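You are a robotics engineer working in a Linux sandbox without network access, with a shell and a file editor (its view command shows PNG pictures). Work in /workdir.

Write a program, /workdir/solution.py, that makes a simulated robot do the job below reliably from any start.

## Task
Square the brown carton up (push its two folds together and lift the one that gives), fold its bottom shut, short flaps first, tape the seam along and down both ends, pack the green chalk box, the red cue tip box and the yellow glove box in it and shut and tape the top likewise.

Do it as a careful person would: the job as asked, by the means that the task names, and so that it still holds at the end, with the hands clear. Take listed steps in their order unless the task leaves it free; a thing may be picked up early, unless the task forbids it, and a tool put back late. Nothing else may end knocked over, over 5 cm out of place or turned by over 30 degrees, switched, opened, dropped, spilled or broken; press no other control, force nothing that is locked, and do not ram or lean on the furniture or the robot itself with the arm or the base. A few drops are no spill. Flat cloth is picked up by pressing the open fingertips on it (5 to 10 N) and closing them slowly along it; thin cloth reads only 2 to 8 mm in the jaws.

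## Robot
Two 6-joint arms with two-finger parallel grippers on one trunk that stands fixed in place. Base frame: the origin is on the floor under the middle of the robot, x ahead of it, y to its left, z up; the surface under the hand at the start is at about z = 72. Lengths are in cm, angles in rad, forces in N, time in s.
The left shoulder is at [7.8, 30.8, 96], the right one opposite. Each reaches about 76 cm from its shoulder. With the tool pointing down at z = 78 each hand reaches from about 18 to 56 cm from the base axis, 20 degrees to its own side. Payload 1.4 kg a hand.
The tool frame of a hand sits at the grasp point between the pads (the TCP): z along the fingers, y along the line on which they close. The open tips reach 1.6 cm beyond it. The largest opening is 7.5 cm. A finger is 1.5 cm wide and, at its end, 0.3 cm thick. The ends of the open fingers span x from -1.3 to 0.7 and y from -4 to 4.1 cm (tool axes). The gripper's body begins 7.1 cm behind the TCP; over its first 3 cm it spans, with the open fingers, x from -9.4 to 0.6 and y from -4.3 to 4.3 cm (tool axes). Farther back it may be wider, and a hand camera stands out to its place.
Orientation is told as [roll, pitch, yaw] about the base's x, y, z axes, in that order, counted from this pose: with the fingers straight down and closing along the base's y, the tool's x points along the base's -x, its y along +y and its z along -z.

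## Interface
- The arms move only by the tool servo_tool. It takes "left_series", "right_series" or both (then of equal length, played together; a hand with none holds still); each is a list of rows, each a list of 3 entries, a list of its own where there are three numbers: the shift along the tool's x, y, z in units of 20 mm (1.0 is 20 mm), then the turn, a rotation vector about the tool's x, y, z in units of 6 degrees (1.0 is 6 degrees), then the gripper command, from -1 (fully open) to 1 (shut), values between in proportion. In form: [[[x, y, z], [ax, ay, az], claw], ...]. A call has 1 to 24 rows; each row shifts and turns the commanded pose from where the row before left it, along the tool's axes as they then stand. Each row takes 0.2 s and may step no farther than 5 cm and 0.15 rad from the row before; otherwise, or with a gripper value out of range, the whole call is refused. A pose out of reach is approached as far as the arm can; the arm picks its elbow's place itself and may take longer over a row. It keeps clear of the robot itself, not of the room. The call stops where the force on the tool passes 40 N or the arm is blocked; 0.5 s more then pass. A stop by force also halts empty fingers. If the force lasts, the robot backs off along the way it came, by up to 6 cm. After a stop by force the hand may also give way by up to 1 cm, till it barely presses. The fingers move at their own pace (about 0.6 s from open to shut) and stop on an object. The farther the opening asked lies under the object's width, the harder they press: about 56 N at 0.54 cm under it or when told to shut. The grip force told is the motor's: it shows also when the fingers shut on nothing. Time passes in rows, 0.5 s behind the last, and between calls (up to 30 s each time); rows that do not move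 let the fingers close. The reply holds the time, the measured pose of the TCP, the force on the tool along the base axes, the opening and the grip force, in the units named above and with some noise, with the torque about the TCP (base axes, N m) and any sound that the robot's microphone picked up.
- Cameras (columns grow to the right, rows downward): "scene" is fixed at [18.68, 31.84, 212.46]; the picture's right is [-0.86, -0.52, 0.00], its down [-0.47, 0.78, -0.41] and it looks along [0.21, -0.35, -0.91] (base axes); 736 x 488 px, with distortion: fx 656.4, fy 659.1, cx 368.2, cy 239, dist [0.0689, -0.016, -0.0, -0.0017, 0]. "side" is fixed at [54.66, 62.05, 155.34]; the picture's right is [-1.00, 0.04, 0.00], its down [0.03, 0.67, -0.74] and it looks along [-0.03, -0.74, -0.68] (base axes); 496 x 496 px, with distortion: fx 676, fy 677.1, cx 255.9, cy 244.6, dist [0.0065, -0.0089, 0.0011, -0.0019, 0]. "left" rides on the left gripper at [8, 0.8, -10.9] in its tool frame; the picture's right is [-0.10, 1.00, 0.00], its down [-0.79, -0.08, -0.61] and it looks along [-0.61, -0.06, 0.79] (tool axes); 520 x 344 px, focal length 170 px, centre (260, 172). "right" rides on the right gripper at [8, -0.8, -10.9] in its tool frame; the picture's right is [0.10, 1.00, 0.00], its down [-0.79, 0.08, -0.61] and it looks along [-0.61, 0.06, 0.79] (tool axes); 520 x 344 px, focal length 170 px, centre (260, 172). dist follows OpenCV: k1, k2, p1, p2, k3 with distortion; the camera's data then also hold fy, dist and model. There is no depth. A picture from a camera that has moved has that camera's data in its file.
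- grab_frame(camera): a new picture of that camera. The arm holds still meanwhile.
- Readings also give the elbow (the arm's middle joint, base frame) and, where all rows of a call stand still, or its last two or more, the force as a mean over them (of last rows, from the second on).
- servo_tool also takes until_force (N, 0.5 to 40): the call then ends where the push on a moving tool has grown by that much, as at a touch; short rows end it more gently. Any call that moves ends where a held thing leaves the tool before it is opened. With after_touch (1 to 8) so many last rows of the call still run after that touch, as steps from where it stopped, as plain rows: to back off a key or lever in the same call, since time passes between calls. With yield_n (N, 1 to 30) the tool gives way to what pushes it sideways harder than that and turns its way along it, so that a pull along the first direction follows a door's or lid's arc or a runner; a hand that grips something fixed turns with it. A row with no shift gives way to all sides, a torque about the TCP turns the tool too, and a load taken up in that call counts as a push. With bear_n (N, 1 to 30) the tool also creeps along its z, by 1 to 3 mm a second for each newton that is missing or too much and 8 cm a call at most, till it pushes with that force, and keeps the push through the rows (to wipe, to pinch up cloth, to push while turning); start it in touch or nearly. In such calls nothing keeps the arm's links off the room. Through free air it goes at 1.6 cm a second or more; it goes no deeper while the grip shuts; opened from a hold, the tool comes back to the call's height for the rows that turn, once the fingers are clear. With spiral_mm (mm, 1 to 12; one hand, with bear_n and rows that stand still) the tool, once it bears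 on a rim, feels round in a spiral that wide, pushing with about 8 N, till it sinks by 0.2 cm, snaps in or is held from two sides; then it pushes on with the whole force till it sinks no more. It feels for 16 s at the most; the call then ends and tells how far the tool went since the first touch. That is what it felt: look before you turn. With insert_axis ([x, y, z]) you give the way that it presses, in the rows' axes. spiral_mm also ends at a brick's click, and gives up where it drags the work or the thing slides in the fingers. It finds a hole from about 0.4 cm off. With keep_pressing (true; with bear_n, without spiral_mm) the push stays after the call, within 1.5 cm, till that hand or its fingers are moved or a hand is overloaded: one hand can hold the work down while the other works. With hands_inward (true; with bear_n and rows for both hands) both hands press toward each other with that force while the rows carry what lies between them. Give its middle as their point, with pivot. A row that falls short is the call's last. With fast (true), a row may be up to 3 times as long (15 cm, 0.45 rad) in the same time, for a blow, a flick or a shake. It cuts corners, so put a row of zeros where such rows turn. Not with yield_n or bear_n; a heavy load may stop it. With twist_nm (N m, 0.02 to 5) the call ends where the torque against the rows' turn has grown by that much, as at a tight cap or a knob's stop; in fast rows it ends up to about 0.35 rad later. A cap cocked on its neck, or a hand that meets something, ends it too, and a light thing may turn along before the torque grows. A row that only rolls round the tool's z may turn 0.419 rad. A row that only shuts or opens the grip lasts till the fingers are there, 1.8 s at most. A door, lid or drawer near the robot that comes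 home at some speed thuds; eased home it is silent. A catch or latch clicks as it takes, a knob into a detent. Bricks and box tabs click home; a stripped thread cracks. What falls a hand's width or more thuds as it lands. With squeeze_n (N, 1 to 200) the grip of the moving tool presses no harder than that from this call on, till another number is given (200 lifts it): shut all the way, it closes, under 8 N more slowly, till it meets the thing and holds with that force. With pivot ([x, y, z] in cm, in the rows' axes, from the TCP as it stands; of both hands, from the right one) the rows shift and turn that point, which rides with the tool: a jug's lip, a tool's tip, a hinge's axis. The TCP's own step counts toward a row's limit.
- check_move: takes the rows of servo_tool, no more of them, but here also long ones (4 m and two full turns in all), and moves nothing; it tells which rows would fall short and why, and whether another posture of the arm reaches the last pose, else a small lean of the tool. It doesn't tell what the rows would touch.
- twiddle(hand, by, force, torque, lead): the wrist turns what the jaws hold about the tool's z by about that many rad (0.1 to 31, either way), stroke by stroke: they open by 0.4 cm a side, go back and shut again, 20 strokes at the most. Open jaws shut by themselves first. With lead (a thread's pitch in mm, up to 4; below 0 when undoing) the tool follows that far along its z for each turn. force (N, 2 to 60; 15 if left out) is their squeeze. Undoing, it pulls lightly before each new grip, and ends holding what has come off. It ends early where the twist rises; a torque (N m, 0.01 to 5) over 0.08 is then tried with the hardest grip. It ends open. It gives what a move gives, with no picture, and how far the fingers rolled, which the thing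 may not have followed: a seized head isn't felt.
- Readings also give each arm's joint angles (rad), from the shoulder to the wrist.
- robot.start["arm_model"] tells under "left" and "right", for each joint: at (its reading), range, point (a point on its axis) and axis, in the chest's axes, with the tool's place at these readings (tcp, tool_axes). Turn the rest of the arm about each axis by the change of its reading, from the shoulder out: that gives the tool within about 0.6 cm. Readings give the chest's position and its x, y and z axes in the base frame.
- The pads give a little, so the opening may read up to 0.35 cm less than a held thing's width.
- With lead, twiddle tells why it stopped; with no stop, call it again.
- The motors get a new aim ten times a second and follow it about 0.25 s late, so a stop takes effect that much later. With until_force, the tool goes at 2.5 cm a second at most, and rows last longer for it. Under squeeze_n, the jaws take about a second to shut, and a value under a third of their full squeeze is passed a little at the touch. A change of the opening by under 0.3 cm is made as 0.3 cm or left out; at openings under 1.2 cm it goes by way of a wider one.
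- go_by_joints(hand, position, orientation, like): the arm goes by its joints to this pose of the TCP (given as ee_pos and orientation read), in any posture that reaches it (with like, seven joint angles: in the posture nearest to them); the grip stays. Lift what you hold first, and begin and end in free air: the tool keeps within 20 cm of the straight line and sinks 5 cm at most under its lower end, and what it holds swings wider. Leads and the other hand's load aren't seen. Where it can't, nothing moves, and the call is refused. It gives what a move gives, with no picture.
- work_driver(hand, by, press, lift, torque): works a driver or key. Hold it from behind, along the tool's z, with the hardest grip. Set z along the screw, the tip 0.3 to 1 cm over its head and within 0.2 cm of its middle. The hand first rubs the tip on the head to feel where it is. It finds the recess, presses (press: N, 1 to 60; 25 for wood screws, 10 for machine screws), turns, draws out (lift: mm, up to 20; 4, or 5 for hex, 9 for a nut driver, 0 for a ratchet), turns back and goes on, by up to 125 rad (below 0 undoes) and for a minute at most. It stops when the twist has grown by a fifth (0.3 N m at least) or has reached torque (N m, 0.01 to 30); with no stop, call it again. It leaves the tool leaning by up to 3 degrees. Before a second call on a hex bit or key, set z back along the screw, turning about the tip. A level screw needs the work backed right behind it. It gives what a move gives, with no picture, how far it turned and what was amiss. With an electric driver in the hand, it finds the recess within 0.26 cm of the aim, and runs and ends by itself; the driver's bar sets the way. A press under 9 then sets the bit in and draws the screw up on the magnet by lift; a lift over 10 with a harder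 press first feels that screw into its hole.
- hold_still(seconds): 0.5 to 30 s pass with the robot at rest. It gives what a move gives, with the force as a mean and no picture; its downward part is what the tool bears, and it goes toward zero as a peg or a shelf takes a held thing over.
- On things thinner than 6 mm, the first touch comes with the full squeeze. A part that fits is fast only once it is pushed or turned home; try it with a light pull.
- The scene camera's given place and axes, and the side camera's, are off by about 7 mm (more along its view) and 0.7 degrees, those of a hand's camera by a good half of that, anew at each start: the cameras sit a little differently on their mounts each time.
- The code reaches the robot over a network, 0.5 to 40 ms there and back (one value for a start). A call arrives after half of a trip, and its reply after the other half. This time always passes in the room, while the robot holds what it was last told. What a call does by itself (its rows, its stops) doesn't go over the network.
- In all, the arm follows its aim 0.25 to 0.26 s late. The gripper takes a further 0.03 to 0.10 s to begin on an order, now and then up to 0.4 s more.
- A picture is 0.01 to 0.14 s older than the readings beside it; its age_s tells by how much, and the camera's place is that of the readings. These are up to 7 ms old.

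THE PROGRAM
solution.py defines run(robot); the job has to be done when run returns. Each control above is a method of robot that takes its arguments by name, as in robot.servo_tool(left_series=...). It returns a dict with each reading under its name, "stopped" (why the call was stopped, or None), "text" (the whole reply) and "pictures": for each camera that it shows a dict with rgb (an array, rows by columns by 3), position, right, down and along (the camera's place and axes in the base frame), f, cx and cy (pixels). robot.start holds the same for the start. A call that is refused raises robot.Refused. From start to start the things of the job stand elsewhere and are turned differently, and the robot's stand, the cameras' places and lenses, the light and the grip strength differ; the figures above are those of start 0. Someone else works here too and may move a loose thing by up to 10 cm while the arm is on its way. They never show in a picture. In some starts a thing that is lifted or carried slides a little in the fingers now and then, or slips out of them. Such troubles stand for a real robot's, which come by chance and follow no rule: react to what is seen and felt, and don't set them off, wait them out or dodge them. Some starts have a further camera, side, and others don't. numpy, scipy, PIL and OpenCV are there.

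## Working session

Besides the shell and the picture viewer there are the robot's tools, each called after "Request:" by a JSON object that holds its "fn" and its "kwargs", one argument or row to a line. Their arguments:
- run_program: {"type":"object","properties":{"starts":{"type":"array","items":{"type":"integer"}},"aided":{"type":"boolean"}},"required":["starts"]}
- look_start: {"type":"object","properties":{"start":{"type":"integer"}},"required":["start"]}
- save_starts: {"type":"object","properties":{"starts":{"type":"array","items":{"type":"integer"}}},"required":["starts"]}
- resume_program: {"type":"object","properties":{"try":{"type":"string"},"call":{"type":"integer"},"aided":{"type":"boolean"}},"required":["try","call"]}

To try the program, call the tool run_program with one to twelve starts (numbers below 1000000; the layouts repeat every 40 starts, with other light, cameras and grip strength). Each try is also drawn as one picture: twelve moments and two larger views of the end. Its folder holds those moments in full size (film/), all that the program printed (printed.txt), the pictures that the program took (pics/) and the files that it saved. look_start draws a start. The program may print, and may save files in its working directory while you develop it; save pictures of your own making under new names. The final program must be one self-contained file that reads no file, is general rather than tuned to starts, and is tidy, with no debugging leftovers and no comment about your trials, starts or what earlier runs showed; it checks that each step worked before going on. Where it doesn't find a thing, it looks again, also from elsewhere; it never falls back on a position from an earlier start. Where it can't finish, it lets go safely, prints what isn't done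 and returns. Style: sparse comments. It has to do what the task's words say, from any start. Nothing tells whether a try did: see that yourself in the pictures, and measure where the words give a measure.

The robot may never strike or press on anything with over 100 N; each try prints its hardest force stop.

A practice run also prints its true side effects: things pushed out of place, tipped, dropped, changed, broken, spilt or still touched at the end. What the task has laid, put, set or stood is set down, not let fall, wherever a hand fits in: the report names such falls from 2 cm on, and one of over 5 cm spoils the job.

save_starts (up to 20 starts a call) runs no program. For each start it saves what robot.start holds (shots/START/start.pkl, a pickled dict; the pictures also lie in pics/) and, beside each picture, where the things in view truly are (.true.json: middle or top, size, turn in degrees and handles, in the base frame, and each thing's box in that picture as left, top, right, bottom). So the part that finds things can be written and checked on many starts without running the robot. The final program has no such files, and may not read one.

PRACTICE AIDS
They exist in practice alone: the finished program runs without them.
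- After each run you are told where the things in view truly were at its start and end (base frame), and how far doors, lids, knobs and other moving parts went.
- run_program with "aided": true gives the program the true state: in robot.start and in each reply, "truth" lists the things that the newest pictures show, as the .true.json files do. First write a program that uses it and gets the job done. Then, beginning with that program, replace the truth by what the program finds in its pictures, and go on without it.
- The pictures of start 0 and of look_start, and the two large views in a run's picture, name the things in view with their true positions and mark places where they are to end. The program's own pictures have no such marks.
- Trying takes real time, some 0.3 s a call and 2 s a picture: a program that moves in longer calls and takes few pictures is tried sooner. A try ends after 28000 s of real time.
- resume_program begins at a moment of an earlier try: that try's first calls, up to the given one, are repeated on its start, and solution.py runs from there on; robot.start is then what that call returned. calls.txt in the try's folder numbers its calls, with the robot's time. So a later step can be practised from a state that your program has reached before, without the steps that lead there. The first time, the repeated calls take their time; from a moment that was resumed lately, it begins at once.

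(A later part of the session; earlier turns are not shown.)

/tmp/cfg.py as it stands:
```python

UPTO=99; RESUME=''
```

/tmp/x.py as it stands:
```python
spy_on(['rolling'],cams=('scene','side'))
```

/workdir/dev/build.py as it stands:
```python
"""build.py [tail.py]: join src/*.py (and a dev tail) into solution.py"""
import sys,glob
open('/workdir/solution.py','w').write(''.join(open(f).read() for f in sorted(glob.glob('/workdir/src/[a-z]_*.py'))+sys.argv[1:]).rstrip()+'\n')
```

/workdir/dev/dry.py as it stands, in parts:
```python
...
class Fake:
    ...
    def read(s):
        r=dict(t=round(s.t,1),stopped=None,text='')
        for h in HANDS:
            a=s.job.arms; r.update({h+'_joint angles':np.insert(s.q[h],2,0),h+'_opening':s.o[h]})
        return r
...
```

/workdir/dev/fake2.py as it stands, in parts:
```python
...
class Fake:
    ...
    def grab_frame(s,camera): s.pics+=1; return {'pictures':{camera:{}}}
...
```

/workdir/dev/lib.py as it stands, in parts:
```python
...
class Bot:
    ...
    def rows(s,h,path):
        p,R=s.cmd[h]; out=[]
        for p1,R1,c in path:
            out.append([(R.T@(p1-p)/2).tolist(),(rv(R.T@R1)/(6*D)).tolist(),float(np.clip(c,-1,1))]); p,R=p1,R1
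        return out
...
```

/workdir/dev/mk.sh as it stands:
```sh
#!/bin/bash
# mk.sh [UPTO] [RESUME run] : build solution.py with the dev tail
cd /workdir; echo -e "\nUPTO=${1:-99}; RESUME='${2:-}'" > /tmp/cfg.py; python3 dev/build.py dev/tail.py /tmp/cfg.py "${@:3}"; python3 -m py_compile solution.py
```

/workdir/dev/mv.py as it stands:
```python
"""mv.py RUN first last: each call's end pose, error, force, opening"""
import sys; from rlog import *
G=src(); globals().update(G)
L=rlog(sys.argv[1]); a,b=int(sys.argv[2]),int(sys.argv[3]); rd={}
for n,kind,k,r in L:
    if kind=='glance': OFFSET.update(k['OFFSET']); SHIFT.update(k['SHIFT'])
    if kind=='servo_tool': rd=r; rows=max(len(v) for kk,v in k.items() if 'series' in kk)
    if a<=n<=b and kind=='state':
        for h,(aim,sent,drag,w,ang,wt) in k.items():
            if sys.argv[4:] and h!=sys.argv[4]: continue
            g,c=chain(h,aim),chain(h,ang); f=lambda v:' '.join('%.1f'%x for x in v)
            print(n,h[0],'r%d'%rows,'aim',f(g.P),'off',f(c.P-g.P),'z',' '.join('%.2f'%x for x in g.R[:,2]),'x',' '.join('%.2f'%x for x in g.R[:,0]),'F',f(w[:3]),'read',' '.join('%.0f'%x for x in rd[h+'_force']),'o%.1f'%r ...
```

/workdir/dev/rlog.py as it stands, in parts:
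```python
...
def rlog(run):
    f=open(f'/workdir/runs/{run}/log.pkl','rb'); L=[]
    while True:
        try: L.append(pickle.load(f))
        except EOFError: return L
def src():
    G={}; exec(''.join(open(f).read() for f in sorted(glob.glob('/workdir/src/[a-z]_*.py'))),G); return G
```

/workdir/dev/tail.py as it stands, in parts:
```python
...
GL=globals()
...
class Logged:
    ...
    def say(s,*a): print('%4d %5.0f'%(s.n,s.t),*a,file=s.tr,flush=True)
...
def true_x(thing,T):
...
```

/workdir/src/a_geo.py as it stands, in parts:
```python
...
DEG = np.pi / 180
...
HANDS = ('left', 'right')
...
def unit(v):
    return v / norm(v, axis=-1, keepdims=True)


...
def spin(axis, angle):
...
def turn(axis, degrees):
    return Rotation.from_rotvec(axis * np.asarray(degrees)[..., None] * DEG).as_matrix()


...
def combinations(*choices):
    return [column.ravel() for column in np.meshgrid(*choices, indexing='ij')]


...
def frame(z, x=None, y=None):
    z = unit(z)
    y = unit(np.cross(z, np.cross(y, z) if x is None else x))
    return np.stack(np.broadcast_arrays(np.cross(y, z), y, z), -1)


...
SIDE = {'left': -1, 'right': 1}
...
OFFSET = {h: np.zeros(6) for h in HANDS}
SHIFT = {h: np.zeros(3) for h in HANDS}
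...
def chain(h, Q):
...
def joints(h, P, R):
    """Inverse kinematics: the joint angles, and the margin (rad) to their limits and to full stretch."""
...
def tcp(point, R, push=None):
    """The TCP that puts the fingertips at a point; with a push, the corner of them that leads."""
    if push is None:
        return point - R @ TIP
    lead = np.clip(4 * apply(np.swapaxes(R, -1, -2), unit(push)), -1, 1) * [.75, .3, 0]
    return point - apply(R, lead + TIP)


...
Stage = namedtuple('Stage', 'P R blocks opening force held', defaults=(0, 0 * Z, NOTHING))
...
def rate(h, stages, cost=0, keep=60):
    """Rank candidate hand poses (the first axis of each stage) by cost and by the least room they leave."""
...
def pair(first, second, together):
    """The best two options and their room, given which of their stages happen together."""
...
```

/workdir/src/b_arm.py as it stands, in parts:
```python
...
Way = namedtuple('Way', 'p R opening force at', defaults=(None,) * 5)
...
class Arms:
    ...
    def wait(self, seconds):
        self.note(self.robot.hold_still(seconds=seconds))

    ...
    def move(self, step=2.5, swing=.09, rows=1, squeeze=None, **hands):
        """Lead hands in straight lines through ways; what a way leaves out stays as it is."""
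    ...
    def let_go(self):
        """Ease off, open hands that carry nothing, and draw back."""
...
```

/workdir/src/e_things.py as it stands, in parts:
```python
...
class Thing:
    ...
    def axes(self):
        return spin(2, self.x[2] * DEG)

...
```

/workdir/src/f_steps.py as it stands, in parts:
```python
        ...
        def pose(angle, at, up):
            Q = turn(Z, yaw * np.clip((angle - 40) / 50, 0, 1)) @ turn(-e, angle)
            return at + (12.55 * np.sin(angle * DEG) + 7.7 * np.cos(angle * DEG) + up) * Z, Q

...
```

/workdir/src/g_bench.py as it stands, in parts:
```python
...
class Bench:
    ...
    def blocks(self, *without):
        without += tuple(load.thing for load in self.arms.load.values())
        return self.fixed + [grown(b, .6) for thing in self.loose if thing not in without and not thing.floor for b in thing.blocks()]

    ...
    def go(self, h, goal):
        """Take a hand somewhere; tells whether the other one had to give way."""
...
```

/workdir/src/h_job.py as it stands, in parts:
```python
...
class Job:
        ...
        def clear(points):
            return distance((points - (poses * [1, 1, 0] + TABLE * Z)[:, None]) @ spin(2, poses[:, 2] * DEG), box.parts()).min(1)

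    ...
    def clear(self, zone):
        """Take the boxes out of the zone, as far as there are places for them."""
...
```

```bash
cd /workdir; dev/mk.sh 5 105 dev/spy.py /tmp/x.py; sed -i "s/cams=('scene','side')/cams=('scene','left')/" solution.py; tail -3 solution.py; dev/py dev/mv.py 105_start96 166 172 | cut -c1-150; echo; dev/py dev/mv.py 105_start96 244 248 | cut -c1-150;  dev/py dev/sq4.py 105_start96 | cut -c1-220 | head -16
```

```text
            finally: snap(a,hands)
    Arms.move=move
spy_on(['rolling'],cams=('scene','left'))
166 l r3 aim 59.8 -1.8 75.1 off 0.1 -0.1 -0.1 z 0.38 -0.60 -0.71 x -0.92 -0.14 -0.37 F 0.0 0.0 0.0 read -5 1 2 o0.0
166 r r3 aim 44.1 -42.4 75.5 off -0.0 0.2 -0.3 z 0.22 0.55 -0.81 x -0.01 0.83 0.56 F 0.0 0.0 0.0 read -6 4 3 o0.0
167 l r5 aim 59.8 -1.8 73.6 off -0.4 0.1 -0.4 z 0.38 -0.60 -0.71 x -0.92 -0.14 -0.37 F 0.0 0.0 -4.0 read -10 4 7 o0.0
167 r r5 aim 44.1 -42.4 74.0 off -0.2 -0.1 -0.4 z 0.22 0.55 -0.81 x -0.01 0.83 0.56 F 0.0 0.0 -4.0 read -8 5 9 o0.0
168 l r16 aim 58.3 -5.6 73.2 off -0.6 -1.1 0.1 z 0.38 -0.60 -0.71 x -0.92 -0.14 -0.37 F -4.1 -10.2 -5.0 read -2 11 8 o0.0
168 r r16 aim 44.1 -42.4 74.0 off -0.1 -0.1 -0.4 z 0.22 0.55 -0.81 x -0.01 0.83 0.56 F 1.1 2.8 -4.0 read -3 -3 8 o0.0
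169 l r7 aim 58.3 -5.6 73.2 off -0.6 -1.2 0.1 z 0.38 -0.60 -0.71 x -0.92 -0.14 -0.37 F -4.8 -12.1 -5.0 read 1 13 7 o0.0
169 r r7 aim 44.2 -41.9 73.6 off -0.2 -0.1 -0.0 z 0.22 0.55 -0.81 x -0.01 0.83 0.56 F 4.8 12.1 -4.0 read -5 -17 10 o0.0
170 l r4 aim 58.3 -5.6 73.2 off -0.4 -1.3 0.1 z 0.38 -0.60 -0.71 x -0.92 -0.14 -0.37 F -5.5 -13.9 -6.0 read 5 13 8 o0.0
170 r r4 aim 44.2 -41.9 75.1 off -0.3 0.4 0.0 z 0.22 0.55 -0.81 x -0.01 0.83 0.56 F 6.3 15.8 -1.4 read -3 -19 -2 o0.0
171 l r5 aim 58.3 -5.6 73.2 off -4.7 -5.2 0.1 z 0.38 -0.60 -0.71 x -0.92 -0.14 -0.37 F -7.4 -18.6 -6.0 read -7 8 5 o0.0
171 r r5 aim 44.6 -36.0 78.7 off 0.0 0.0 0.0 z 0.18 0.69 -0.70 x -0.04 0.72 0.69 F 0.0 0.0 0.0 read -1 0 1 o0.0

245 l r3 aim 59.6 -1.6 75.2 off 0.0 0.0 -0.0 z 0.38 -0.60 -0.71 x -0.85 0.07 -0.52 F 0.0 0.0 0.0 read -9 5 2 o0.0
245 r r3 aim 40.5 -40.5 75.4 off 0.0 0.1 -0.1 z 0.27 0.52 -0.81 x -0.22 0.85 0.48 F 0.0 0.0 0.0 read -5 3 4 o0.0
246 l r5 aim 59.6 -1.6 73.7 off -0.2 0.3 -0.4 z 0.38 -0.60 -0.71 x -0.85 0.07 -0.52 F 0.0 0.0 -4.0 read -6 4 7 o0.0
246 r r5 aim 40.5 -40.5 73.9 off -0.2 -0.2 -0.4 z 0.27 0.52 -0.81 x -0.22 0.85 0.48 F 0.0 0.0 -4.0 read -6 4 8 o0.0
247 l r16 aim 58.1 -4.7 73.7 off 0.0 0.0 0.0 z 0.38 -0.60 -0.71 x -0.86 0.05 -0.51 F 0.0 0.0 0.0 read -2 1 2 o0.0
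247 r r16 aim 40.5 -40.5 73.9 off -0.1 -0.2 -0.2 z 0.27 0.52 -0.81 x -0.22 0.85 0.48 F 1.1 2.1 -4.0 read -0 0 0 o0.0
96 109  21 z0.1,0.3 r62,38 36.7 0.3/-0.0 F13,13 | 36.2 0.3/1.3 F17,18 | 35.3 0.3/3.3 F19,23 | 34.5 0.4/4.0 F27,29 | 18.3 0.1/9.7 F-4,1
96 165   6 z0.1,0.2 r62,39 36.3 0.2/0.1 F12,17 | 35.9 0.1/1.6 F13,19 | 24.8 0.2/5.4 F4,0
96 205  12 z-0.0,0.2 r59,37 36.2 0.3/0.1 F9,15 | 35.9 0.2/1.5 F13,17 | 34.9 0.3/4.0 F18,21 | 27.9 0.2/5.4 F-1,0
96 244   5 z0.1,0.2 r61,35 
96 265   5 z0.0,0.2 r61,36 
96 286  12 z-0.0,0.1 r61,37 
96 307  13 z0.0,0.2 r61,38 
96 356   6 z0.0,0.2 r61,39 36.4 0.3/0.1 F12,13 | 36.0 0.2/1.6 F12,18 | 26.5 0.2/5.3 F11,6 | 23.8 0.3/6.1 F0,0
96 397   2 z0.3,0.2 r60,39 
96 418  13 z0.0,0.2 r60,39 36.4 0.2/0.1 F12,11 | 36.0 0.3/1.7 F15,17 | 28.7 0.2/4.8 F-1,0
96 456   2 z0.1,0.2 r61,36 
```

Request:
{"fn": "resume_program", "kwargs": {
  "try": "105_start99",
  "call": 290,
  "aided": true
}}

```text
start 99: the program ran to its end; ended at 596 s after 0 calls; force stops 0; side effects: none; picture: runs/106_start99/film.png
truly, at the start (base frame, cm): brown carton middle [41.2, -9.9, 72.2], turned -129.0 degrees; green chalk box middle [41.0, 13.1, 73.4], turned -118.0 degrees; brown carton inside top [37.7, -7.1, 79.8], turned -129.0 degrees; red cue tip box middle [55.1, 8.0, 73.5], turned -158.0 degrees; yellow glove box middle [61.6, -0.1, 73.7], turned 37.0 degrees; brown carton back bottom flap middle [24.9, -16.0, 73.1], turned to 0.0 degrees (shut 90.0, open 0.0); brown carton back wall middle [31.8, -21.6, 73.1], turned to 178.0 degrees (shut 90.0, open 0.0); brown carton right bottom flap middle [23.0, -19.0, 72.4], turned to -0.0 degrees (shut 90.0, open 0.0); brown carton back top flap middle [38.8, -27.1, 73.1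], turned to 0.0 degrees (shut 90.0, open 0.0); brown carton front bottom flap middle [34.3, -4.3, 72.2], turned to 0.0 degrees (shut 90.0, open 0.0); brown carton left bottom flap middle [36.8, -1.8, 72.8], turned to 0.0 degrees (shut 90.0, open 0.0); brown carton left wall middle [43.4, -7.1, 72.8], turned to 2.0 degrees (shut 90.0, open 0.0); brown carton front top flap middle [48.1, -15.4, 72.2], turned to 0.0 degrees (shut 90.0, open 0.0); brown carton left top flap middle [50.0, -12.4, 72.8], turned to 0.0 degrees (shut 90.0, open 0.0); carton leaflet middle [55.8, -34.2, 85.3], turned -126.0 degrees; red tape gun middle [13.7, -40.5, 74.9], turned -53.0 degrees
truly, at the end (base frame, cm): brown carton middle [34.0, -18.2, 84.6], turned -34.0 degrees; green chalk box middle [41.0, 13.1, 73.4], turned -118.0 degrees; brown carton inside top [38.3, -11.8, 89.1], turned -34.0 degrees; red cue tip box middle [55.1, 8.0, 73.5], turned -158.0 degrees; yellow glove box middle [61.6, -0.1, 73.7], turned 37.0 degrees; brown carton front bottom flap middle [36.2, -15.0, 89.7], turned to 90.3 degrees (shut 90.0, open 0.0); brown carton back wall middle [43.2, -5.8, 84.6], turned to 92.6 degrees (shut 90.0, open 0.0); brown carton left bottom flap middle [32.4, -8.0, 89.2], turned to 91.6 degrees (shut 90.0, open 0.0); brown carton back bottom flap middle [41.0, -9.0, 89.7], turned to 90.3 degrees (shut 90.0, open 0.0); brown carton left wall middle [29.3, -5.7, 84.6], turned to 87.4 degrees (shut 90.0, open 0.0); brown carton right bottom flap middle [44.8, -16.0, 89.2], turned to 91.3 degrees (shut 90.0, open 0.0); brown carton back top flap middle [43.1, -5.9, 75.8], turned to 2.0 degrees (shut 90.0, open 0.0); brown carton left top flap middle [29.3, -5.7, 76.2], turned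 to -0.0 degrees (shut 90.0, open 0.0); brown carton right wall middle [47.9, -18.3, 84.6], turned to 87.4 degrees (shut 90.0, open 0.0); brown carton front top flap middle [34.1, -18.1, 75.8], turned to 1.2 degrees (shut 90.0, open 0.0); red tape gun middle [26.4, -45.3, 74.9], turned -87.0 degrees
truly, parts that move: brown carton back bottom flap turns from 90 (shut) to 0 (open) degrees: 0 at the start, -1.1 to 90.3 on the way, 90.3 at the end; brown carton back wall turns from 90 (shut) to 0 (open) degrees: 178 at the start, 45 to 178 on the way, 92.6 at the end; brown carton right bottom flap turns from 90 (shut) to 0 (open) degrees: -0 at the start, -0 to 152.4 on the way, 91.3 at the end; brown carton back top flap turns from 90 (shut) to 0 (open) degrees: 0 at the start, 0 to 6.1 on the way, 2 at the end; brown carton front bottom flap turns from 90 (shut) to 0 (open) degrees: 0 at the start, -2.8 to 90.4 on the way, 90.3 at the end; brown carton left bottom flap turns from 90 (shut) to 0 (open) degrees: 0 at the start, -1.4 to 152.9 on the way, 91.6 at the end; brown carton left wall turns from 90 (shut) to 0 (open) degrees: 2 at the start, 2 to 135 on the way, 87.4 at the end; brown carton front top flap turns from 90 (shut) to 0 (open) degrees: 0 at the start, -0.6 to 8.7 on the way, 1.2 at the end
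END t596
```

```bash
cd /workdir; echo "spy_on(['rolling'],cams=('scene','left'))" > /tmp/x.py; dev/mk.sh 6 105 dev/spy.py /tmp/x.py; grep -n "UPTO" dev/tail.py
```

```text
106:    for i,(name,step) in list(enumerate(steps))[L.step:UPTO]:
```

Request:
{"fn": "resume_program", "kwargs": {
  "try": "105_start99",
  "call": 290,
  "aided": true
}}

```text
start 99: the program ran to its end; ended at 864 s after 222 calls; force stops 0; side effects: none; picture: runs/107_start99/film.png
truly, at the start (base frame, cm): brown carton middle [41.2, -9.9, 72.2], turned -129.0 degrees; green chalk box middle [41.0, 13.1, 73.4], turned -118.0 degrees; brown carton inside top [37.7, -7.1, 79.8], turned -129.0 degrees; red cue tip box middle [55.1, 8.0, 73.5], turned -158.0 degrees; yellow glove box middle [61.6, -0.1, 73.7], turned 37.0 degrees; brown carton back bottom flap middle [24.9, -16.0, 73.1], turned to 0.0 degrees (shut 90.0, open 0.0); brown carton back wall middle [31.8, -21.6, 73.1], turned to 178.0 degrees (shut 90.0, open 0.0); brown carton right bottom flap middle [23.0, -19.0, 72.4], turned to -0.0 degrees (shut 90.0, open 0.0); brown carton back top flap middle [38.8, -27.1, 73.1], turned to 0.0 degrees (shut 90.0, open 0.0); brown carton front bottom flap middle [34.3, -4.3, 72.2], turned to 0.0 degrees (shut 90.0, open 0.0); brown carton left bottom flap middle [36.8, -1.8, 72.8], turned to 0.0 degrees (shut 90.0, open 0.0); brown carton left wall middle [43.4, -7.1, 72.8], turned to 2.0 degrees (shut 90.0, open 0.0); brown carton front top flap middle [48.1, -15.4, 72.2], turned to 0.0 degrees (shut 90.0, open 0.0); brown carton left top flap middle [50.0, -12.4, 72.8], turned to 0.0 degrees (shut 90.0, open 0.0); carton leaflet middle [55.8, -34.2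, 85.3], turned -126.0 degrees; red tape gun middle [13.7, -40.5, 74.9], turned -53.0 degrees
truly, at the end (base frame, cm): brown carton middle [33.5, -18.1, 84.6], turned -24.0 degrees; green chalk box middle [41.0, 13.1, 73.4], turned -118.0 degrees; brown carton inside top [36.6, -11.1, 89.1], turned -24.0 degrees; red cue tip box middle [55.1, 8.0, 73.5], turned -158.0 degrees; yellow glove box middle [61.6, -0.1, 73.7], turned 37.0 degrees; brown carton front bottom flap middle [35.0, -14.6, 89.7], turned to 90.3 degrees (shut 90.0, open 0.0); brown carton left bottom flap middle [30.1, -8.4, 89.2], turned to 91.1 degrees (shut 90.0, open 0.0); brown carton right bottom flap middle [43.7, -14.1, 89.3], turned to 90.8 degrees (shut 90.0, open 0.0); brown carton back bottom flap middle [38.8, -7.8, 89.7], turned to 90.3 degrees (shut 90.0, open 0.0); brown carton back wall middle [40.3, -4.4, 84.6], turned to 92.6 degrees (shut 90.0, open 0.0); brown carton left wall middle [26.7, -6.6, 84.6], turned to 87.4 degrees (shut 90.0, open 0.0); brown carton right wall middle [47.1, -15.8, 84.6], turned to 87.4 degrees (shut 90.0, open 0.0); brown carton front top flap middle [33.5, -18.1, 75.8], turned to 0.4 degrees (shut 90.0, open 0.0); brown carton back top flap middle [40.3, -4.4, 75.8], turned to 0.7 degrees (shut 90.0, open 0.0); brown carton left top flap middle [26.7, -6.6, 76.2], turned to -0.0 degrees (shut 90.0, open 0.0); carton leaflet middle [56.5, -35.3, 85.3], turned -129.0 degrees
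truly, parts that move: brown carton back bottom flap turns from 90 (shut) to 0 (open) degrees: 0 at the start, 0 to 90.3 on the way, 90.3 at the end; brown carton back wall turns from 90 (shut) to 0 (open) degrees: 178 at the start, 92.6 to 178 on the way, 92.6 at the end; brown carton right bottom flap turns from 90 (shut) to 0 (open) degrees: -0 at the start, -0 to 91.3 on the way, 90.8 at the end; brown carton back top flap turns from 90 (shut) to 0 (open) degrees: 0 at the start, 0 to 2 on the way, 0.7 at the end; brown carton front bottom flap turns from 90 (shut) to 0 (open) degrees: 0 at the start, 0 to 90.3 on the way, 90.3 at the end; brown carton left bottom flap turns from 90 (shut) to 0 (open) degrees: 0 at the start, 0 to 91.6 on the way, 91.1 at the end; brown carton left wall turns from 90 (shut) to 0 (open) degrees: 2 at the start, 2 to 87.4 on the way, 87.4 at the end; brown carton front top flap turns from 90 (shut) to 0 (open) degrees: 0 at the start, 0 to 1.3 on the way, 0.4 at the end
Trouble: the carton has slipped from the fingertips
Trouble: the carton has slipped from the fingertips
Trouble: the carton has slipped from the fingertips
Trouble: the carton has slipped from the fingertips
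Trouble: the carton has slipped from the fingertips
Trouble: the carton has slipped from the fingertips
STOPPED turning it over : the carton has slipped from the fingertips t860
```

```bash
cd /workdir; grep spy runs/107_start99/trace.txt | head -6 | cut -c1-220; cat dev/spysheet.py; ls runs/107_start99/spy* | head -12
```

```text
 299   611   spy [-0.2 -0.5 -0.2] [-2 91 91 90 90] z12.6 tilt90  l[4.6 -8.6 11.8] lag[0.1 -0.1 -0.3] F[-8 -5 -3] w0.0 r[4.9 8.6 11.6] lag[0.0 0.0 -0.0] F[-1  1  2] w0.0
 302   613   spy [-0.2 -0.3 0.8] [-2 91 91 90 90] z12.7 tilt90  l[4.5 -7.5 11.9] lag[0.0 0.5 -0.2] F[ -8 -17  -4] w0.0 r[4.8 8.1 11.7] lag[-0.1 0.0 -0.0] F[ 1 13  3] w0.0
 305   615   spy [-0.4 -0.5 2.8] [-3 91 91 90 90] z12.9 tilt93  l[5.9 -7.6 16.9] lag[0.4 0.4 -0.3] F[ -6 -16  -2] w0.0 r[5.5 8.0 17.2] lag[-0.4 -0.1 0.3] F[-2 12 -4] w0.0
 308   618   spy [-0.2 -0.6 2.8] [-2 91 91 90 90] z12.6 tilt90  l[8.3 -4.1 22.2] lag[1.7 3.8 0.5] F[ 0  0 -4] w0.0 r[6.5 7.5 21.5] lag[-0.3 -0.6 0.4] F[-1  0 -5] w0.0
 335   651   spy [-0.3 -0.4 -0.4] [-2 91 91 90 90] z12.6 tilt90  l[4.4 -8.8 11.5] lag[0.0 -0.2 -0.4] F[-9 -5 -3] w0.0 r[5.1 8.5 11.6] lag[0.2 -0.0 -0.1] F[-1  2  3] w0.0
 338   654   spy [-0.3 -0.4 0.6] [-3 91 91 90 90] z12.7 tilt90  l[4.6 -7.6 11.6] lag[0.2 0.4 -0.3] F[ -3 -14  -4] w0.0 r[4.7 8.0 11.7] lag[-0.2 0.1 -0.0] F[ 1 14  0] w0.0
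import sys,glob,cv2,numpy as np
d=sys.argv[1]; x0,y0,x1,y1=map(int,sys.argv[2:6]); fs=sorted(glob.glob('runs/%s/spy*'%d))
if len(sys.argv)>6: fs=[f for f in fs if int(sys.argv[6])<=int(f.split('spy')[-1][:4])<=int(sys.argv[7])]
ims=[]
for f in fs:
    im=cv2.imread(f)[y0:y1,x0:x1]; im=cv2.resize(im,(380,int(380*im.shape[0]/im.shape[1])),interpolation=cv2.INTER_CUBIC); cv2.putText(im,f.split('spy')[-1][:4],(4,16),0,.6,(0,0,255),2); ims.append(im)
while len(ims)%4: ims.append(0*ims[0])
cv2.imwrite('v/a.jpg',np.vstack([np.hstack(ims[i:i+4]) for i in range(0,len(ims),4)]))
runs/107_start99/spy0298_scene.jpg
runs/107_start99/spy0299_left.jpg
runs/107_start99/spy0301_scene.jpg
runs/107_start99/spy0302_left.jpg
runs/107_start99/spy0304_scene.jpg
runs/107_start99/spy0305_left.jpg
runs/107_start99/spy0307_scene.jpg
runs/107_start99/spy0308_left.jpg
runs/107_start99/spy0334_scene.jpg
runs/107_start99/spy0335_left.jpg
runs/107_start99/spy0337_scene.jpg
runs/107_start99/spy0338_left.jpg
```

```bash
cd /workdir; grep -n -B1 -A14 -E "^def (tacky|tcp|nose|jut)" src/*.py | cut -d: -f2- | cut -c1-170 | sed 's/^src[^ ]*py-//' | head -90; grep -n -A8 -E "^(TIP|FINGER)" src/a_geo.py | head -30
```

```text
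99-
100:def tacky(R, face=Z):
101-    """Those orientations in which a fingertip bears on a face with its pad; leaning onto one of its edges, it slides."""
102-    return R[abs(R[..., 0] @ face) < -.62 * R[..., 2] @ face]
103-
104-

106-    """Orientations within so many degrees of R, and what share of that each is off."""
107-    grid = np.transpose(combinations(*[np.linspace(-1, 1, 9)] * 3))
108-    grid = grid[norm(grid, axis=1) <= 1]
109-    return R @ turn(grid, most), norm(grid, axis=1)
110-
111-

] + points @ np.swapaxes(R, -1, -2)
114-
--
273-
274:def tcp(point, R, push=None):
275-    """The TCP that puts the fingertips at a point; with a push, the corner of them that leads."""

277-        return point - R @ TIP
278-    lead = np.clip(4 * apply(np.swapaxes(R, -1, -2), unit(push)), -1, 1) * [.75, .3, 0]
279-    return point - apply(R, lead + TIP)
280-
281-
282-TIP_EDGES = np.array([[x, y * (.3 + .15 * up), 1.6 - up] for up in np.arange(0, 4, .15) for x in (.6, -.9 - up) for y in (1, -1)])
283-
284-
285:def jut(R, face, along, span):
286-    """How far shut fingers stand out from their tips toward a sheet that ends so far beyond these."""
287-    points = (TIP_EDGES - TIP) @ np.swapaxes(R, -1, -2)
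288-    return np.where(points @ along < span, -points @ face, 0).max(-1)
289-
290-
291:def nose(R, push, below):
 from the TCP, over their lowest corner, and how vague that is."""
293-    points = TIP_EDGES @ np.swapaxes(R, -1, -2)
294-    height = points[..., 2] - points[..., 2].min(-1, keepdims=True)
295-    weight = np.exp(points @ push / .025) * (height < below)
296-    weight /= weight.sum(-1, keepdims=True)
297-    mean = (weight * height).sum(-1)
298-    return (weight[..., None] * points).sum(-2), mean, np.sqrt((weight * (height - mean[..., None]) ** 2).sum(-1))
299-
300-
301-Stage = namedtuple('Stage', 'P R blocks opening force held', defaults=(0, 0 * Z, NOTHING))
302-Options = namedtuple('Options', 'index room cost hulls')
303-
304-

156:TIP = vec(-.1, 0, 1.6)
157-PLATE = block(vec(-5.3, 0, 82.6), 20 * X, 42 * Y, 2.3 * Z)
158-UNDER_PLATE = grown(PLATE - np.outer((1, 0, 0, 0), 8 * Z), 1)
159-MAST = block(vec(-5.3, 0, 135), 2 * X, 2 * Y, 50 * Z)
160-TRUNK = [PLATE, MAST] + [block(BASE[h] - 5.6 * Z, 3.3 * X, 3.3 * Y, 10 * Z) for h in HANDS]
161-TOP = block(vec(0, 0, TABLE - 50), 300 * X, 300 * Y, 50 * Z)
162-
163-# Balls (x, y, z, radius) round the robot's parts.
164-HAND_BALLS = vec([0, 0, 0, 1.2], [-1.5, 0, -3.5, 2.5], [-2, 2, -8, 2.6], [-2, -2, -8, 2.6], [-7, 2, -8, 2.6],
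--
176:FINGER_BALLS = vec([.3, .15, 1.3, .3], [-.7, .15, 1.3, .3], [.2, .3, -.4, .4], [0, .45, -2.2, .55], [0, .55, -4, .65],
177-                   [0, .65, -5.8, .75], [-1.9, .3, 0, .4], [-3.2, .4, -1.4, .5], [-4.5, .45, -2.7, .55],
178-                   [-6.5, .55, -3.6, .65], [-8.7, .6, -4.6, .7], [-8.7, .65, -6.3, .75])
179-NOTHING = np.zeros((0, 4))
180-
181-Chain = namedtuple('Chain', 'P R turret upper fore wrist shoulder elbow bend cuff')
182-
183-
184-def chain(h, Q):
--
282:TIP_EDGES = np.array([[x, y * (.3 + .15 * up), 1.6 - up] for up in np.arange(0, 4, .15) for x in (.6, -.9 - up) for y in (1, -1)])
283-
284-
285-def jut(R, face, along, span):
286-    """How far shut fingers stand out from their tips toward a sheet that ends so far beyond these."""
287-    points = (TIP_EDGES - TIP) @ np.swapaxes(R, -1, -2)
288-    return np.where(points @ along < span, -points @ face, 0).max(-1)
289-
290-
```

```bash
cd /workdir; python3 - <<'E'
import cv2,numpy as np
ims=[cv2.imread('runs/107_start99/spy%04d_scene.jpg'%n) for n in (301,304,307)]
ims=[cv2.resize(im[130:330,300:560],None,fx=2,fy=2,interpolation=cv2.INTER_CUBIC) for im in ims]
l=[cv2.resize(cv2.imread('runs/107_start99/spy%04d_left.jpg'%n),(520,344)) for n in (302,305,308)]
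cv2.imwrite('v/a.jpg',np.vstack([np.hstack(ims),np.hstack(l)]))
E
```

```text
(no output)
```

View /workdir/v/a.jpg

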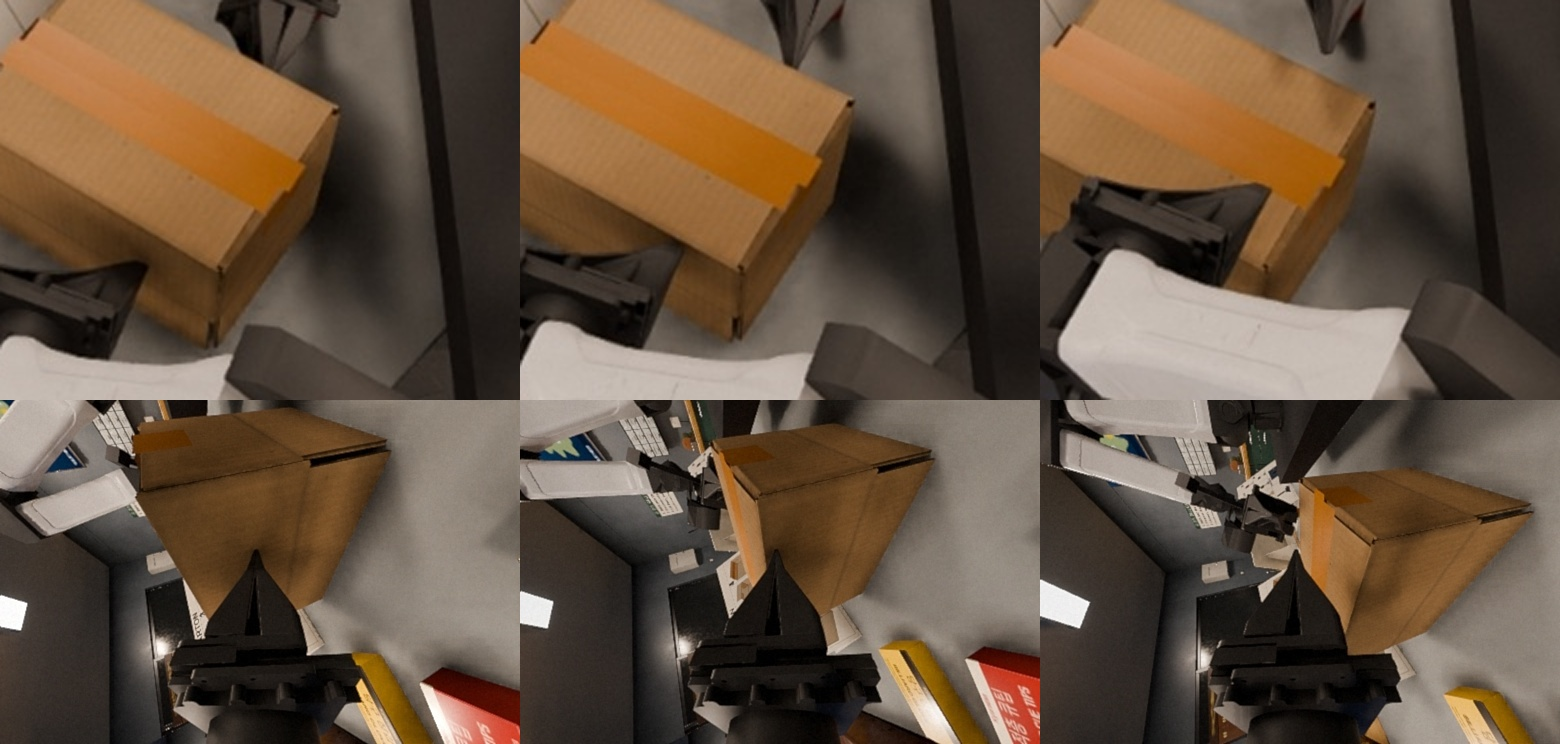

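```bash
cd /workdir; cat dev/rlog.py | head -30; cat > dev/roll.py <<'E'
"""roll.py RUN...: finger attitudes and lags in each rolling attempt"""
import sys,re; from rlog import *
G=src(); globals().update(G)
for run in sys.argv[1:]:
    L=rlog(run); tr=open('runs/%s/trace.txt'%run).read().split('\n')
    on=False; rows=[]
    def flush():
        if len(rows)>2:
            n,k=rows[0]; s=''
            u=None
            for h in HANDS:
                aim,sent,drag,w,ang,wt=k[h]; R=chain(h,aim).R; d=unit(w[:3]); s+=' %s x%+.2f y%+.2f xz%+.2f'%(h[0],R[:,0]@d,R[:,1]@d,R[2,0])
            z0=chain('left',k['left'][0]).P[2]
            lag=['%.1f'%sum((chain(h,kk[h][4]).P-chain(h,kk[h][0]).P)@unit(kk[h][3][:3]) for h in HANDS) for n_,kk in rows]
            print(run[:3],run[9:],n,'SWING' if z0<86 else 'TOPPL',s,'|',' '.join(lag))
        rows.clear()
    for n,kind,k,r in L:
        if kind=='glance': OFFSET.update(k['OFFSET']); SHIFT.update(k['SHIFT'])
        if kind=='state':
            if all(h in k and 13.5<norm(k[h][3][:2])<14.5 for h in HANDS) and abs(k['left'][3][2])<2.5: rows.append((n,k))
            else: flush()
    flush()
E
dev/py dev/roll.py 102_start47 103_start81 103_start82 103_start83 103_start89 103_start90 103_start91 103_start92 105_start84 105_start88 105_start93 105_start95 105_start99 105_start100 105_start101
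```

```text
import pickle,runpy,numpy as np,glob
np.set_printoptions(precision=2,suppress=True,linewidth=170)
def rlog(run):
    f=open(f'/workdir/runs/{run}/log.pkl','rb'); L=[]
    while True:
        try: L.append(pickle.load(f))
        except EOFError: return L
def src():
    G={}; exec(''.join(open(f).read() for f in sorted(glob.glob('/workdir/src/[a-z]_*.py'))),G); return G
105 84 374 SWING  l x+0.21 y-0.37 xz-0.00 r x+0.21 y+0.37 xz+0.49 | 0.6 0.6 5.2
105 84 402 SWING  l x+0.21 y-0.37 xz+0.25 r x+0.21 y+0.19 xz+0.49 | 0.6 0.6 0.5 0.5 0.7
105 84 419 TOPPL  l x+0.21 y-0.80 xz-0.49 r x+0.21 y+0.37 xz-0.25 | 0.7 0.7 1.2 1.4 1.9 2.5
105 88 370 SWING  l x+0.21 y-0.37 xz-0.00 r x+0.21 y+0.37 xz+0.69 | 0.1 0.3 3.7
105 88 398 SWING  l x+0.21 y-0.37 xz+0.00 r x+0.21 y+0.19 xz+0.49 | -0.0 0.1 0.2 0.1 0.1
105 88 415 TOPPL  l x+0.21 y-0.68 xz-0.85 r x+0.21 y+0.68 xz+0.25 | 0.3 0.3 0.5 0.6 0.7 0.7 3.7
105 93 500 SWING  l x+0.21 y-0.53 xz-0.49 r x+0.21 y+0.68 xz+0.69 | 0.6 0.5 0.5 0.5 0.7
105 93 519 TOPPL  l x+0.34 y-0.77 xz-0.81 r x+0.21 y+0.68 xz-0.25 | 0.7 0.6 0.8 1.1 1.2 1.2 5.6
105 95 493 SWING  l x+0.21 y-0.53 xz-0.49 r x+0.21 y+0.37 xz+0.85 | 0.5 0.6 0.6 0.6 0.5
105 95 510 TOPPL  l x+0.21 y-0.80 xz-0.69 r x+0.21 y+0.68 xz+0.25 | 0.8 0.7 0.9 1.0 1.1 1.4 1.1 1.1
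105 99 298 SWING  l x+0.21 y-0.37 xz+0.00 r x+0.21 y+0.37 xz+0.85 | 0.4 0.5 4.4
105 99 326 SWING  l x+0.21 y-0.37 xz+0.00 r x+0.21 y+0.37 xz+0.69 | 0.4 0.5 4.3
105 99 354 SWING  l x+0.21 y-0.37 xz-0.00 r x+0.21 y+0.37 xz+0.49 | 0.3 0.4 4.1
105 99 383 SWING  l x+0.21 y-0.37 xz-0.25 r x+0.21 y+0.37 xz+0.69 | 0.4 0.3 3.9
105 99 412 SWING  l x+0.21 y-0.37 xz-0.49 r x+0.21 y+0.37 xz+0.69 | 0.3 0.4 0.3 0.3 0.4
105 99 429 TOPPL  l x+0.21 y-0.53 xz-0.25 r x+0.21 y+0.68 xz-0.25 | 0.6 0.5 0.7 0.8 0.8 1.1 1.1 0.8
105 100 395 SWING  l x+0.21 y-0.53 xz-0.49 r x+0.21 y+0.53 xz+0.69 | 0.8 1.1 1.0 0.9 1.0
105 100 412 TOPPL  l x+0.34 y-0.77 xz-0.81 r x+0.21 y+0.68 xz-0.25 | 1.0 1.0 1.1 1.4 1.6 1.6 5.8
105 101 322 SWING  l x+0.21 y-0.53 xz-0.49 r x+0.21 y+0.37 xz+0.49 | 0.7 1.6 1.4 1.0 1.0
105 101 341 TOPPL  l x+0.21 y-0.68 xz-0.69 r x+0.21 y+0.37 xz+0.00 | 0.9 0.9 1.1 1.2 1.3 2.1 4.0
```

```bash
cd /workdir; cat dev/tail.py | cut -c1-220
```

```text
# ================================================================ dev tail: trace, truth comparison, checkpoints
import pickle,time,os,glob,traceback
np.set_printoptions(precision=1,suppress=True,linewidth=200)
GL=globals()
def fm(x): return '['+' '.join('%.1f'%v for v in np.ravel(x))+']'
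class Logged:
    def __init__(s,r):
        s.r=r; s.start=r.start; s.Refused=r.Refused; s.n=0; s.t=r.start.get('t',0); s.f=open('log.pkl','wb'); s.tr=open('trace.txt','w'); s.T={}; s.see(r.start); s.shots=[]
    def say(s,*a): print('%4d %5.0f'%(s.n,s.t),*a,file=s.tr,flush=True)
    def see(s,r):
        t=r.get('truth') or []
        for o in (t['things'] if isinstance(t,dict) else t): s.T[o['name']]=dict(o,call=s.n)
    def dump(s,*a): pickle.dump(a,s.f); s.f.flush()
    def __getattr__(s,name):
        def call(**k):
            r=getattr(s.r,name)(**k); s.n+=1; s.see(r); s.t=r.get('t',s.t)
            s.dump(s.n,name,k,{a:b for a,b in r.items() if a not in('pictures','truth','text')})
            odd=[(key,v) for key,v in r.items() if 'out of reach' in key or key in('stopped','heard') and v]
            if odd: s.say('     !',str(odd)[:260])
            return r
        return call
def true_x(thing,T):
    if isinstance(thing,Box):
        o=[v for k,v in T.items() if k.startswith(thing.paint) and k.endswith('box') and k.split()[1] in('chalk','cue','glove')][0]
        return vec(*o['centre'][:2],thing.x[2]+wrap(o['yaw']-thing.x[2],180)),'z%.1f tilt%d'%(o['centre'][2]-72,o['tilt']),o['call']
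    if isinstance(thing,Gun):
        g=T['red tape gun']; return vec(*(vec(*g['centre'])+spin(2,g['yaw']*DEG)@[3.75,.85,0])[:2],g['yaw']),'z%.1f tilt%d'%(g['centre'][2]-72,g['tilt']),g['call']
    f,b=T['brown carton'],T['brown carton back wall']; now=180-b['now']
    if isinstance(thing,Lying): return vec(*f['centre'][:2],f['yaw'],now),'tilt%d'%f['tilt'],min(f['call'],b['call'])
    if isinstance(thing,Toppled):
        m=(vec(*f['centre'])+b['centre'])/2; w=vec(*f['centre'])-b['centre']; yaw=thing.x[2]+wrap(bearing(w)+90-thing.x[2],180)
        return vec(*m[:2],yaw),'z%.1f tilt%d'%(m[2]-72,f['tilt']),min(f['call'],b['call'])
    m=(vec(*f['centre'])+b['centre'])/2; phi=thing.x[2]+wrap(f['yaw']-thing.x[2],180); w=vec(*f['centre'])-b['centre']; w*=np.sign(w@heading(phi-90)); a=[np.nan]*4
    for k,o in T.items():
        if k.endswith(('top' if thing.upright else 'bottom')+' flap'):
            d=vec(*o['pivot'])-m
            a[(0 if d@heading(phi)>0 else 1) if k.split()[2] in('left','right') else (2 if d@heading(phi-90)>0 else 3)]=o['now']
    return vec(*m[:2],phi,wrap(bearing(w)-phi+90),*a),'z%.1f tilt%d'%(m[2]-72,f['tilt']),min(f['call'],b['call'])
def versus(L,thing):
    try: x,more,call=true_x(thing,L.T); return 'err %s %s%s'%(fm(thing.x-x),more,' (old %d)'%call if call<L.n-3 else '')
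    except Exception as e: return ''
class Saver(pickle.Pickler):
    def persistent_id(s,o):
        if isinstance(o,type) and GL.get(o.__name__) is o and o.__module__==Job.__module__: return o.__name__
        if isinstance(o,Logged): return 'robot'
class Loader(pickle.Unpickler):
    def persistent_load(s,k): return s.robot if k=='robot' else GL[k]
def instrument(L,job):
    def wrapm(cls,name,f): old=getattr(cls,name); setattr(cls,name,lambda *a,**k:f(old,*a,**k))
    def shoot(old,e,cam):
        v=old(e,cam); v.n=L.n; L.dump(L.n,'view',dict(v.__dict__,rgb=cv2.imencode('.png',v.rgb)[1]),None); return v
    wrapm(Eyes,'shoot',shoot)
    def play(old,a,*x,**k):
        try: return old(a,*x,**k)
        finally: L.dump(L.n,'state',{h:(a.aim[h],a.sent[h],a.drag[h],a.wrench[h],a.angles(h),a.load[h].weight) for h in x[0]},None)
    wrapm(Arms,'play',play)
    fits=[]; oldfit=GL['fit']
    def newfit(*a,**k): r=oldfit(*a,**k); fits.append(r); return r
    GL['fit']=newfit
    def glance(old,b,thing,*a,**k):
        fits.clear(); before=thing.x.copy(); t=time.process_time(); r=old(b,thing,*a,**k)
        L.say('  see',thing.name,'None' if r is None else 'off%.1f'%r,fm(thing.x),versus(L,thing),*('f%.2f/%.1f'%(f.fill,f.seen) for f in (fits if len(fits)<3 else [fits[0],fits[-1]])),'cpu%.1f'%(time.process_time()-t))
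        L.dump(L.n,'glance',dict(cls=type(thing).__name__,d=dict(thing.__dict__),before=before,args=a,blocks=b.blocks(thing),white=b.white,T=L.T,OFFSET=dict(OFFSET),SHIFT=dict(SHIFT)),r); return r
    wrapm(Bench,'glance',glance)
    def find(old,b,thing,*a):
        fits.clear(); r=old(b,thing,*a); L.say('  find',thing.name,fm(thing.x),versus(L,thing),'f%.2f/%.1f'%fits[-1][1:3] if fits else ''); return r
    wrapm(Bench,'find',find)
    def identify(old,b,*s):
        of=GL['fit']; seen=[]
        def f2(si,shape,x,sp,*a,**k):
            r=of(si,shape,x,sp,*a,**k)
            if sp[0]==3: L.say('  hyp',type(shape.__self__).__name__,fm(r.x),'f%.2f/%.1f s%.0f'%r[1:])
            return r
        GL['fit']=f2
        try: return old(b,*s)
        finally: GL['fit']=of
    wrapm(Bench,'identify',identify)
    def perform(old,j,thing,planner):
        def p():
            t=time.process_time(); plan=planner(); name=plan.act.__qualname__.split('.')[0]; L.say(' plan',name,*plan.ready,'room%.1f cpu%.1f'%(plan.room,time.process_time()-t))
            def act(arms): L.say(' ACT',name); r=plan.act(arms); L.say(' done',name); return r
            act.__qualname__=name; return plan._replace(act=act)
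        return old(j,thing,p)
    wrapm(Job,'perform',perform)
    def until(old,j,done,act,*a,**k):
        def act2():
            L.mark()
            try: return act()
            except Trouble as e: L.say(' TROUBLE',e,'@',' < '.join('%s:%d'%(f.name,f.lineno) for f in traceback.extract_tb(e.__traceback__)[::-1] if f.name not in('<lambda>','act2'))[:150]); raise
        return old(j,done,act2,*a,**k)
    wrapm(Job,'until',until)
    def mark():
        with open('ck%04d.pkl'%L.n,'wb') as f: Saver(f).dump(dict(job=job,step=L.step,n=L.n,t=L.t,T=L.T,OFFSET=dict(OFFSET),SHIFT=dict(SHIFT)))
    L.mark=mark
def run(robot):
    L=Logged(robot); L.step=0
    if robot.start.get('t',0)>1:
        def same(f):
            u=Loader(open(f,'rb')); u.robot=L; d=u.load(); return d if abs(d['t']-robot.start['t'])<.3 else None
        d=next(filter(None,map(same,sorted(glob.glob('/workdir/runs/%s_start%s/ck*.pkl'%(RESUME,os.getcwd().split('start')[-1]))))))
        job=d['job']; L.step=d['step']; L.n=d['n']; L.T={**d['T'],**L.T}; OFFSET.update(d['OFFSET']); SHIFT.update(d['SHIFT'])
    else: job=Job(L)
    instrument(L,job); steps=job.steps(); GL['L']=L
    for i,(name,step) in list(enumerate(steps))[L.step:UPTO]:
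        L.step=i; L.say('STEP',i,name); L.mark()
        try: step()
        except Trouble as e:
            L.say('STOPPED',e); print('STOPPED',name,':',str(e)[:150],'t%.0f'%L.t); job.arms.let_go(); return
        except Exception:
            L.say('CRASH',traceback.format_exc()); print('CRASH',name,traceback.format_exc()[-300:]); return
        if i==0: L.say('  corner',fm(job.bench.corner),fm([bearing(job.bench.inward[0])]),'offsets',*(fm(OFFSET[h]/DEG) for h in HANDS),'fixed',len(job.bench.fixed))
    L.step+=1; L.mark(); L.say('END'); print('END t%.0f'%L.t)
```

```bash
cd /workdir; cat > /tmp/x.py <<'E'

def exp_turn(self):
    L=GL['L']; bench,arms=self.bench,self.arms
    def truth():
        L.grab_frame(camera='scene'); x,more,_=true_x(bench.carton,L.T); return x,more
    for le in (-25,-12,0,10):
      for As in (0,11,22,33,45):
        carton=bench.carton; carton.x[:3]=truth()[0][:3]; blocks=bench.blocks(carton)
        u, v, options, found = carton.axes[:, 0], -carton.axes[:, 1], {}, {}
        def hand(R,out,up,gap): return tcp(carton.at+5*u+(12.3+up)*Z+(7.8+gap)*out,R,-out),R
        for h in HANDS:
            out=-SIDE[h]*v
            aside,roll=combinations((As,-As),np.arange(0,360,15))
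            R = turn(out, roll) @ frame(-out, x=Z) @ spin(1, le * DEG) @ spin(0, aside * DEG)
            options[h]=rate(h,[Stage(*hand(R,out,up,gap),blocks+carton.blocks(),0,-7*out*(gap<3)) for up,gap in ((0,1),(3,1),(0,3))],.1*norm(joints(h,*hand(R,out,0,3))[0]-arms.aim[h],axis=1),100); found[h]=R,out
        *picks,spare=pair(options['left'],options['right'],[(0,0)])
        if spare<-.3: L.say('EXP',le,As,'no room %.1f'%spare); continue
        f={h:(found[h][0][i],found[h][1]) for h,i in zip(HANDS,picks)}
        def at(up,force,gap=0): return {h:Way(*hand(R,out,up,gap),0,-force*out) for h,(R,out) in f.items()}
        try:
            for h in HANDS: bench.go(h,at(0,0,3)[h])
            arms.move(step=1,**at(0,0,.5)); res=[]
            for force in (7,):
                arms.move(step=.7,rows=3,**at(0,force)); arms.move(step=.7,rows=3,**at(3,force)); res.append(truth()[1])
                for fo in (4,2):
                    arms.move(rows=3,**at(3,fo)); arms.wait(1); res.append(truth()[1]+' g%.1f'%sum((arms.pose(h)[0]-carton.at)@f[h][1] for h in HANDS))
                arms.move(step=.7,rows=3,**at(0,2))
            arms.move(step=1,**at(0,0,3))
            L.say('EXP',le,As,*res,*('%s zz%.2f'%(h[0],f[h][0][2,2]) for h in HANDS))
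        except Trouble as e: L.say('EXP',le,As,e); arms.let_go()
Job.turn_over=exp_turn
E
dev/mk.sh 6 105 /tmp/x.py
```

```text
(no output)
```

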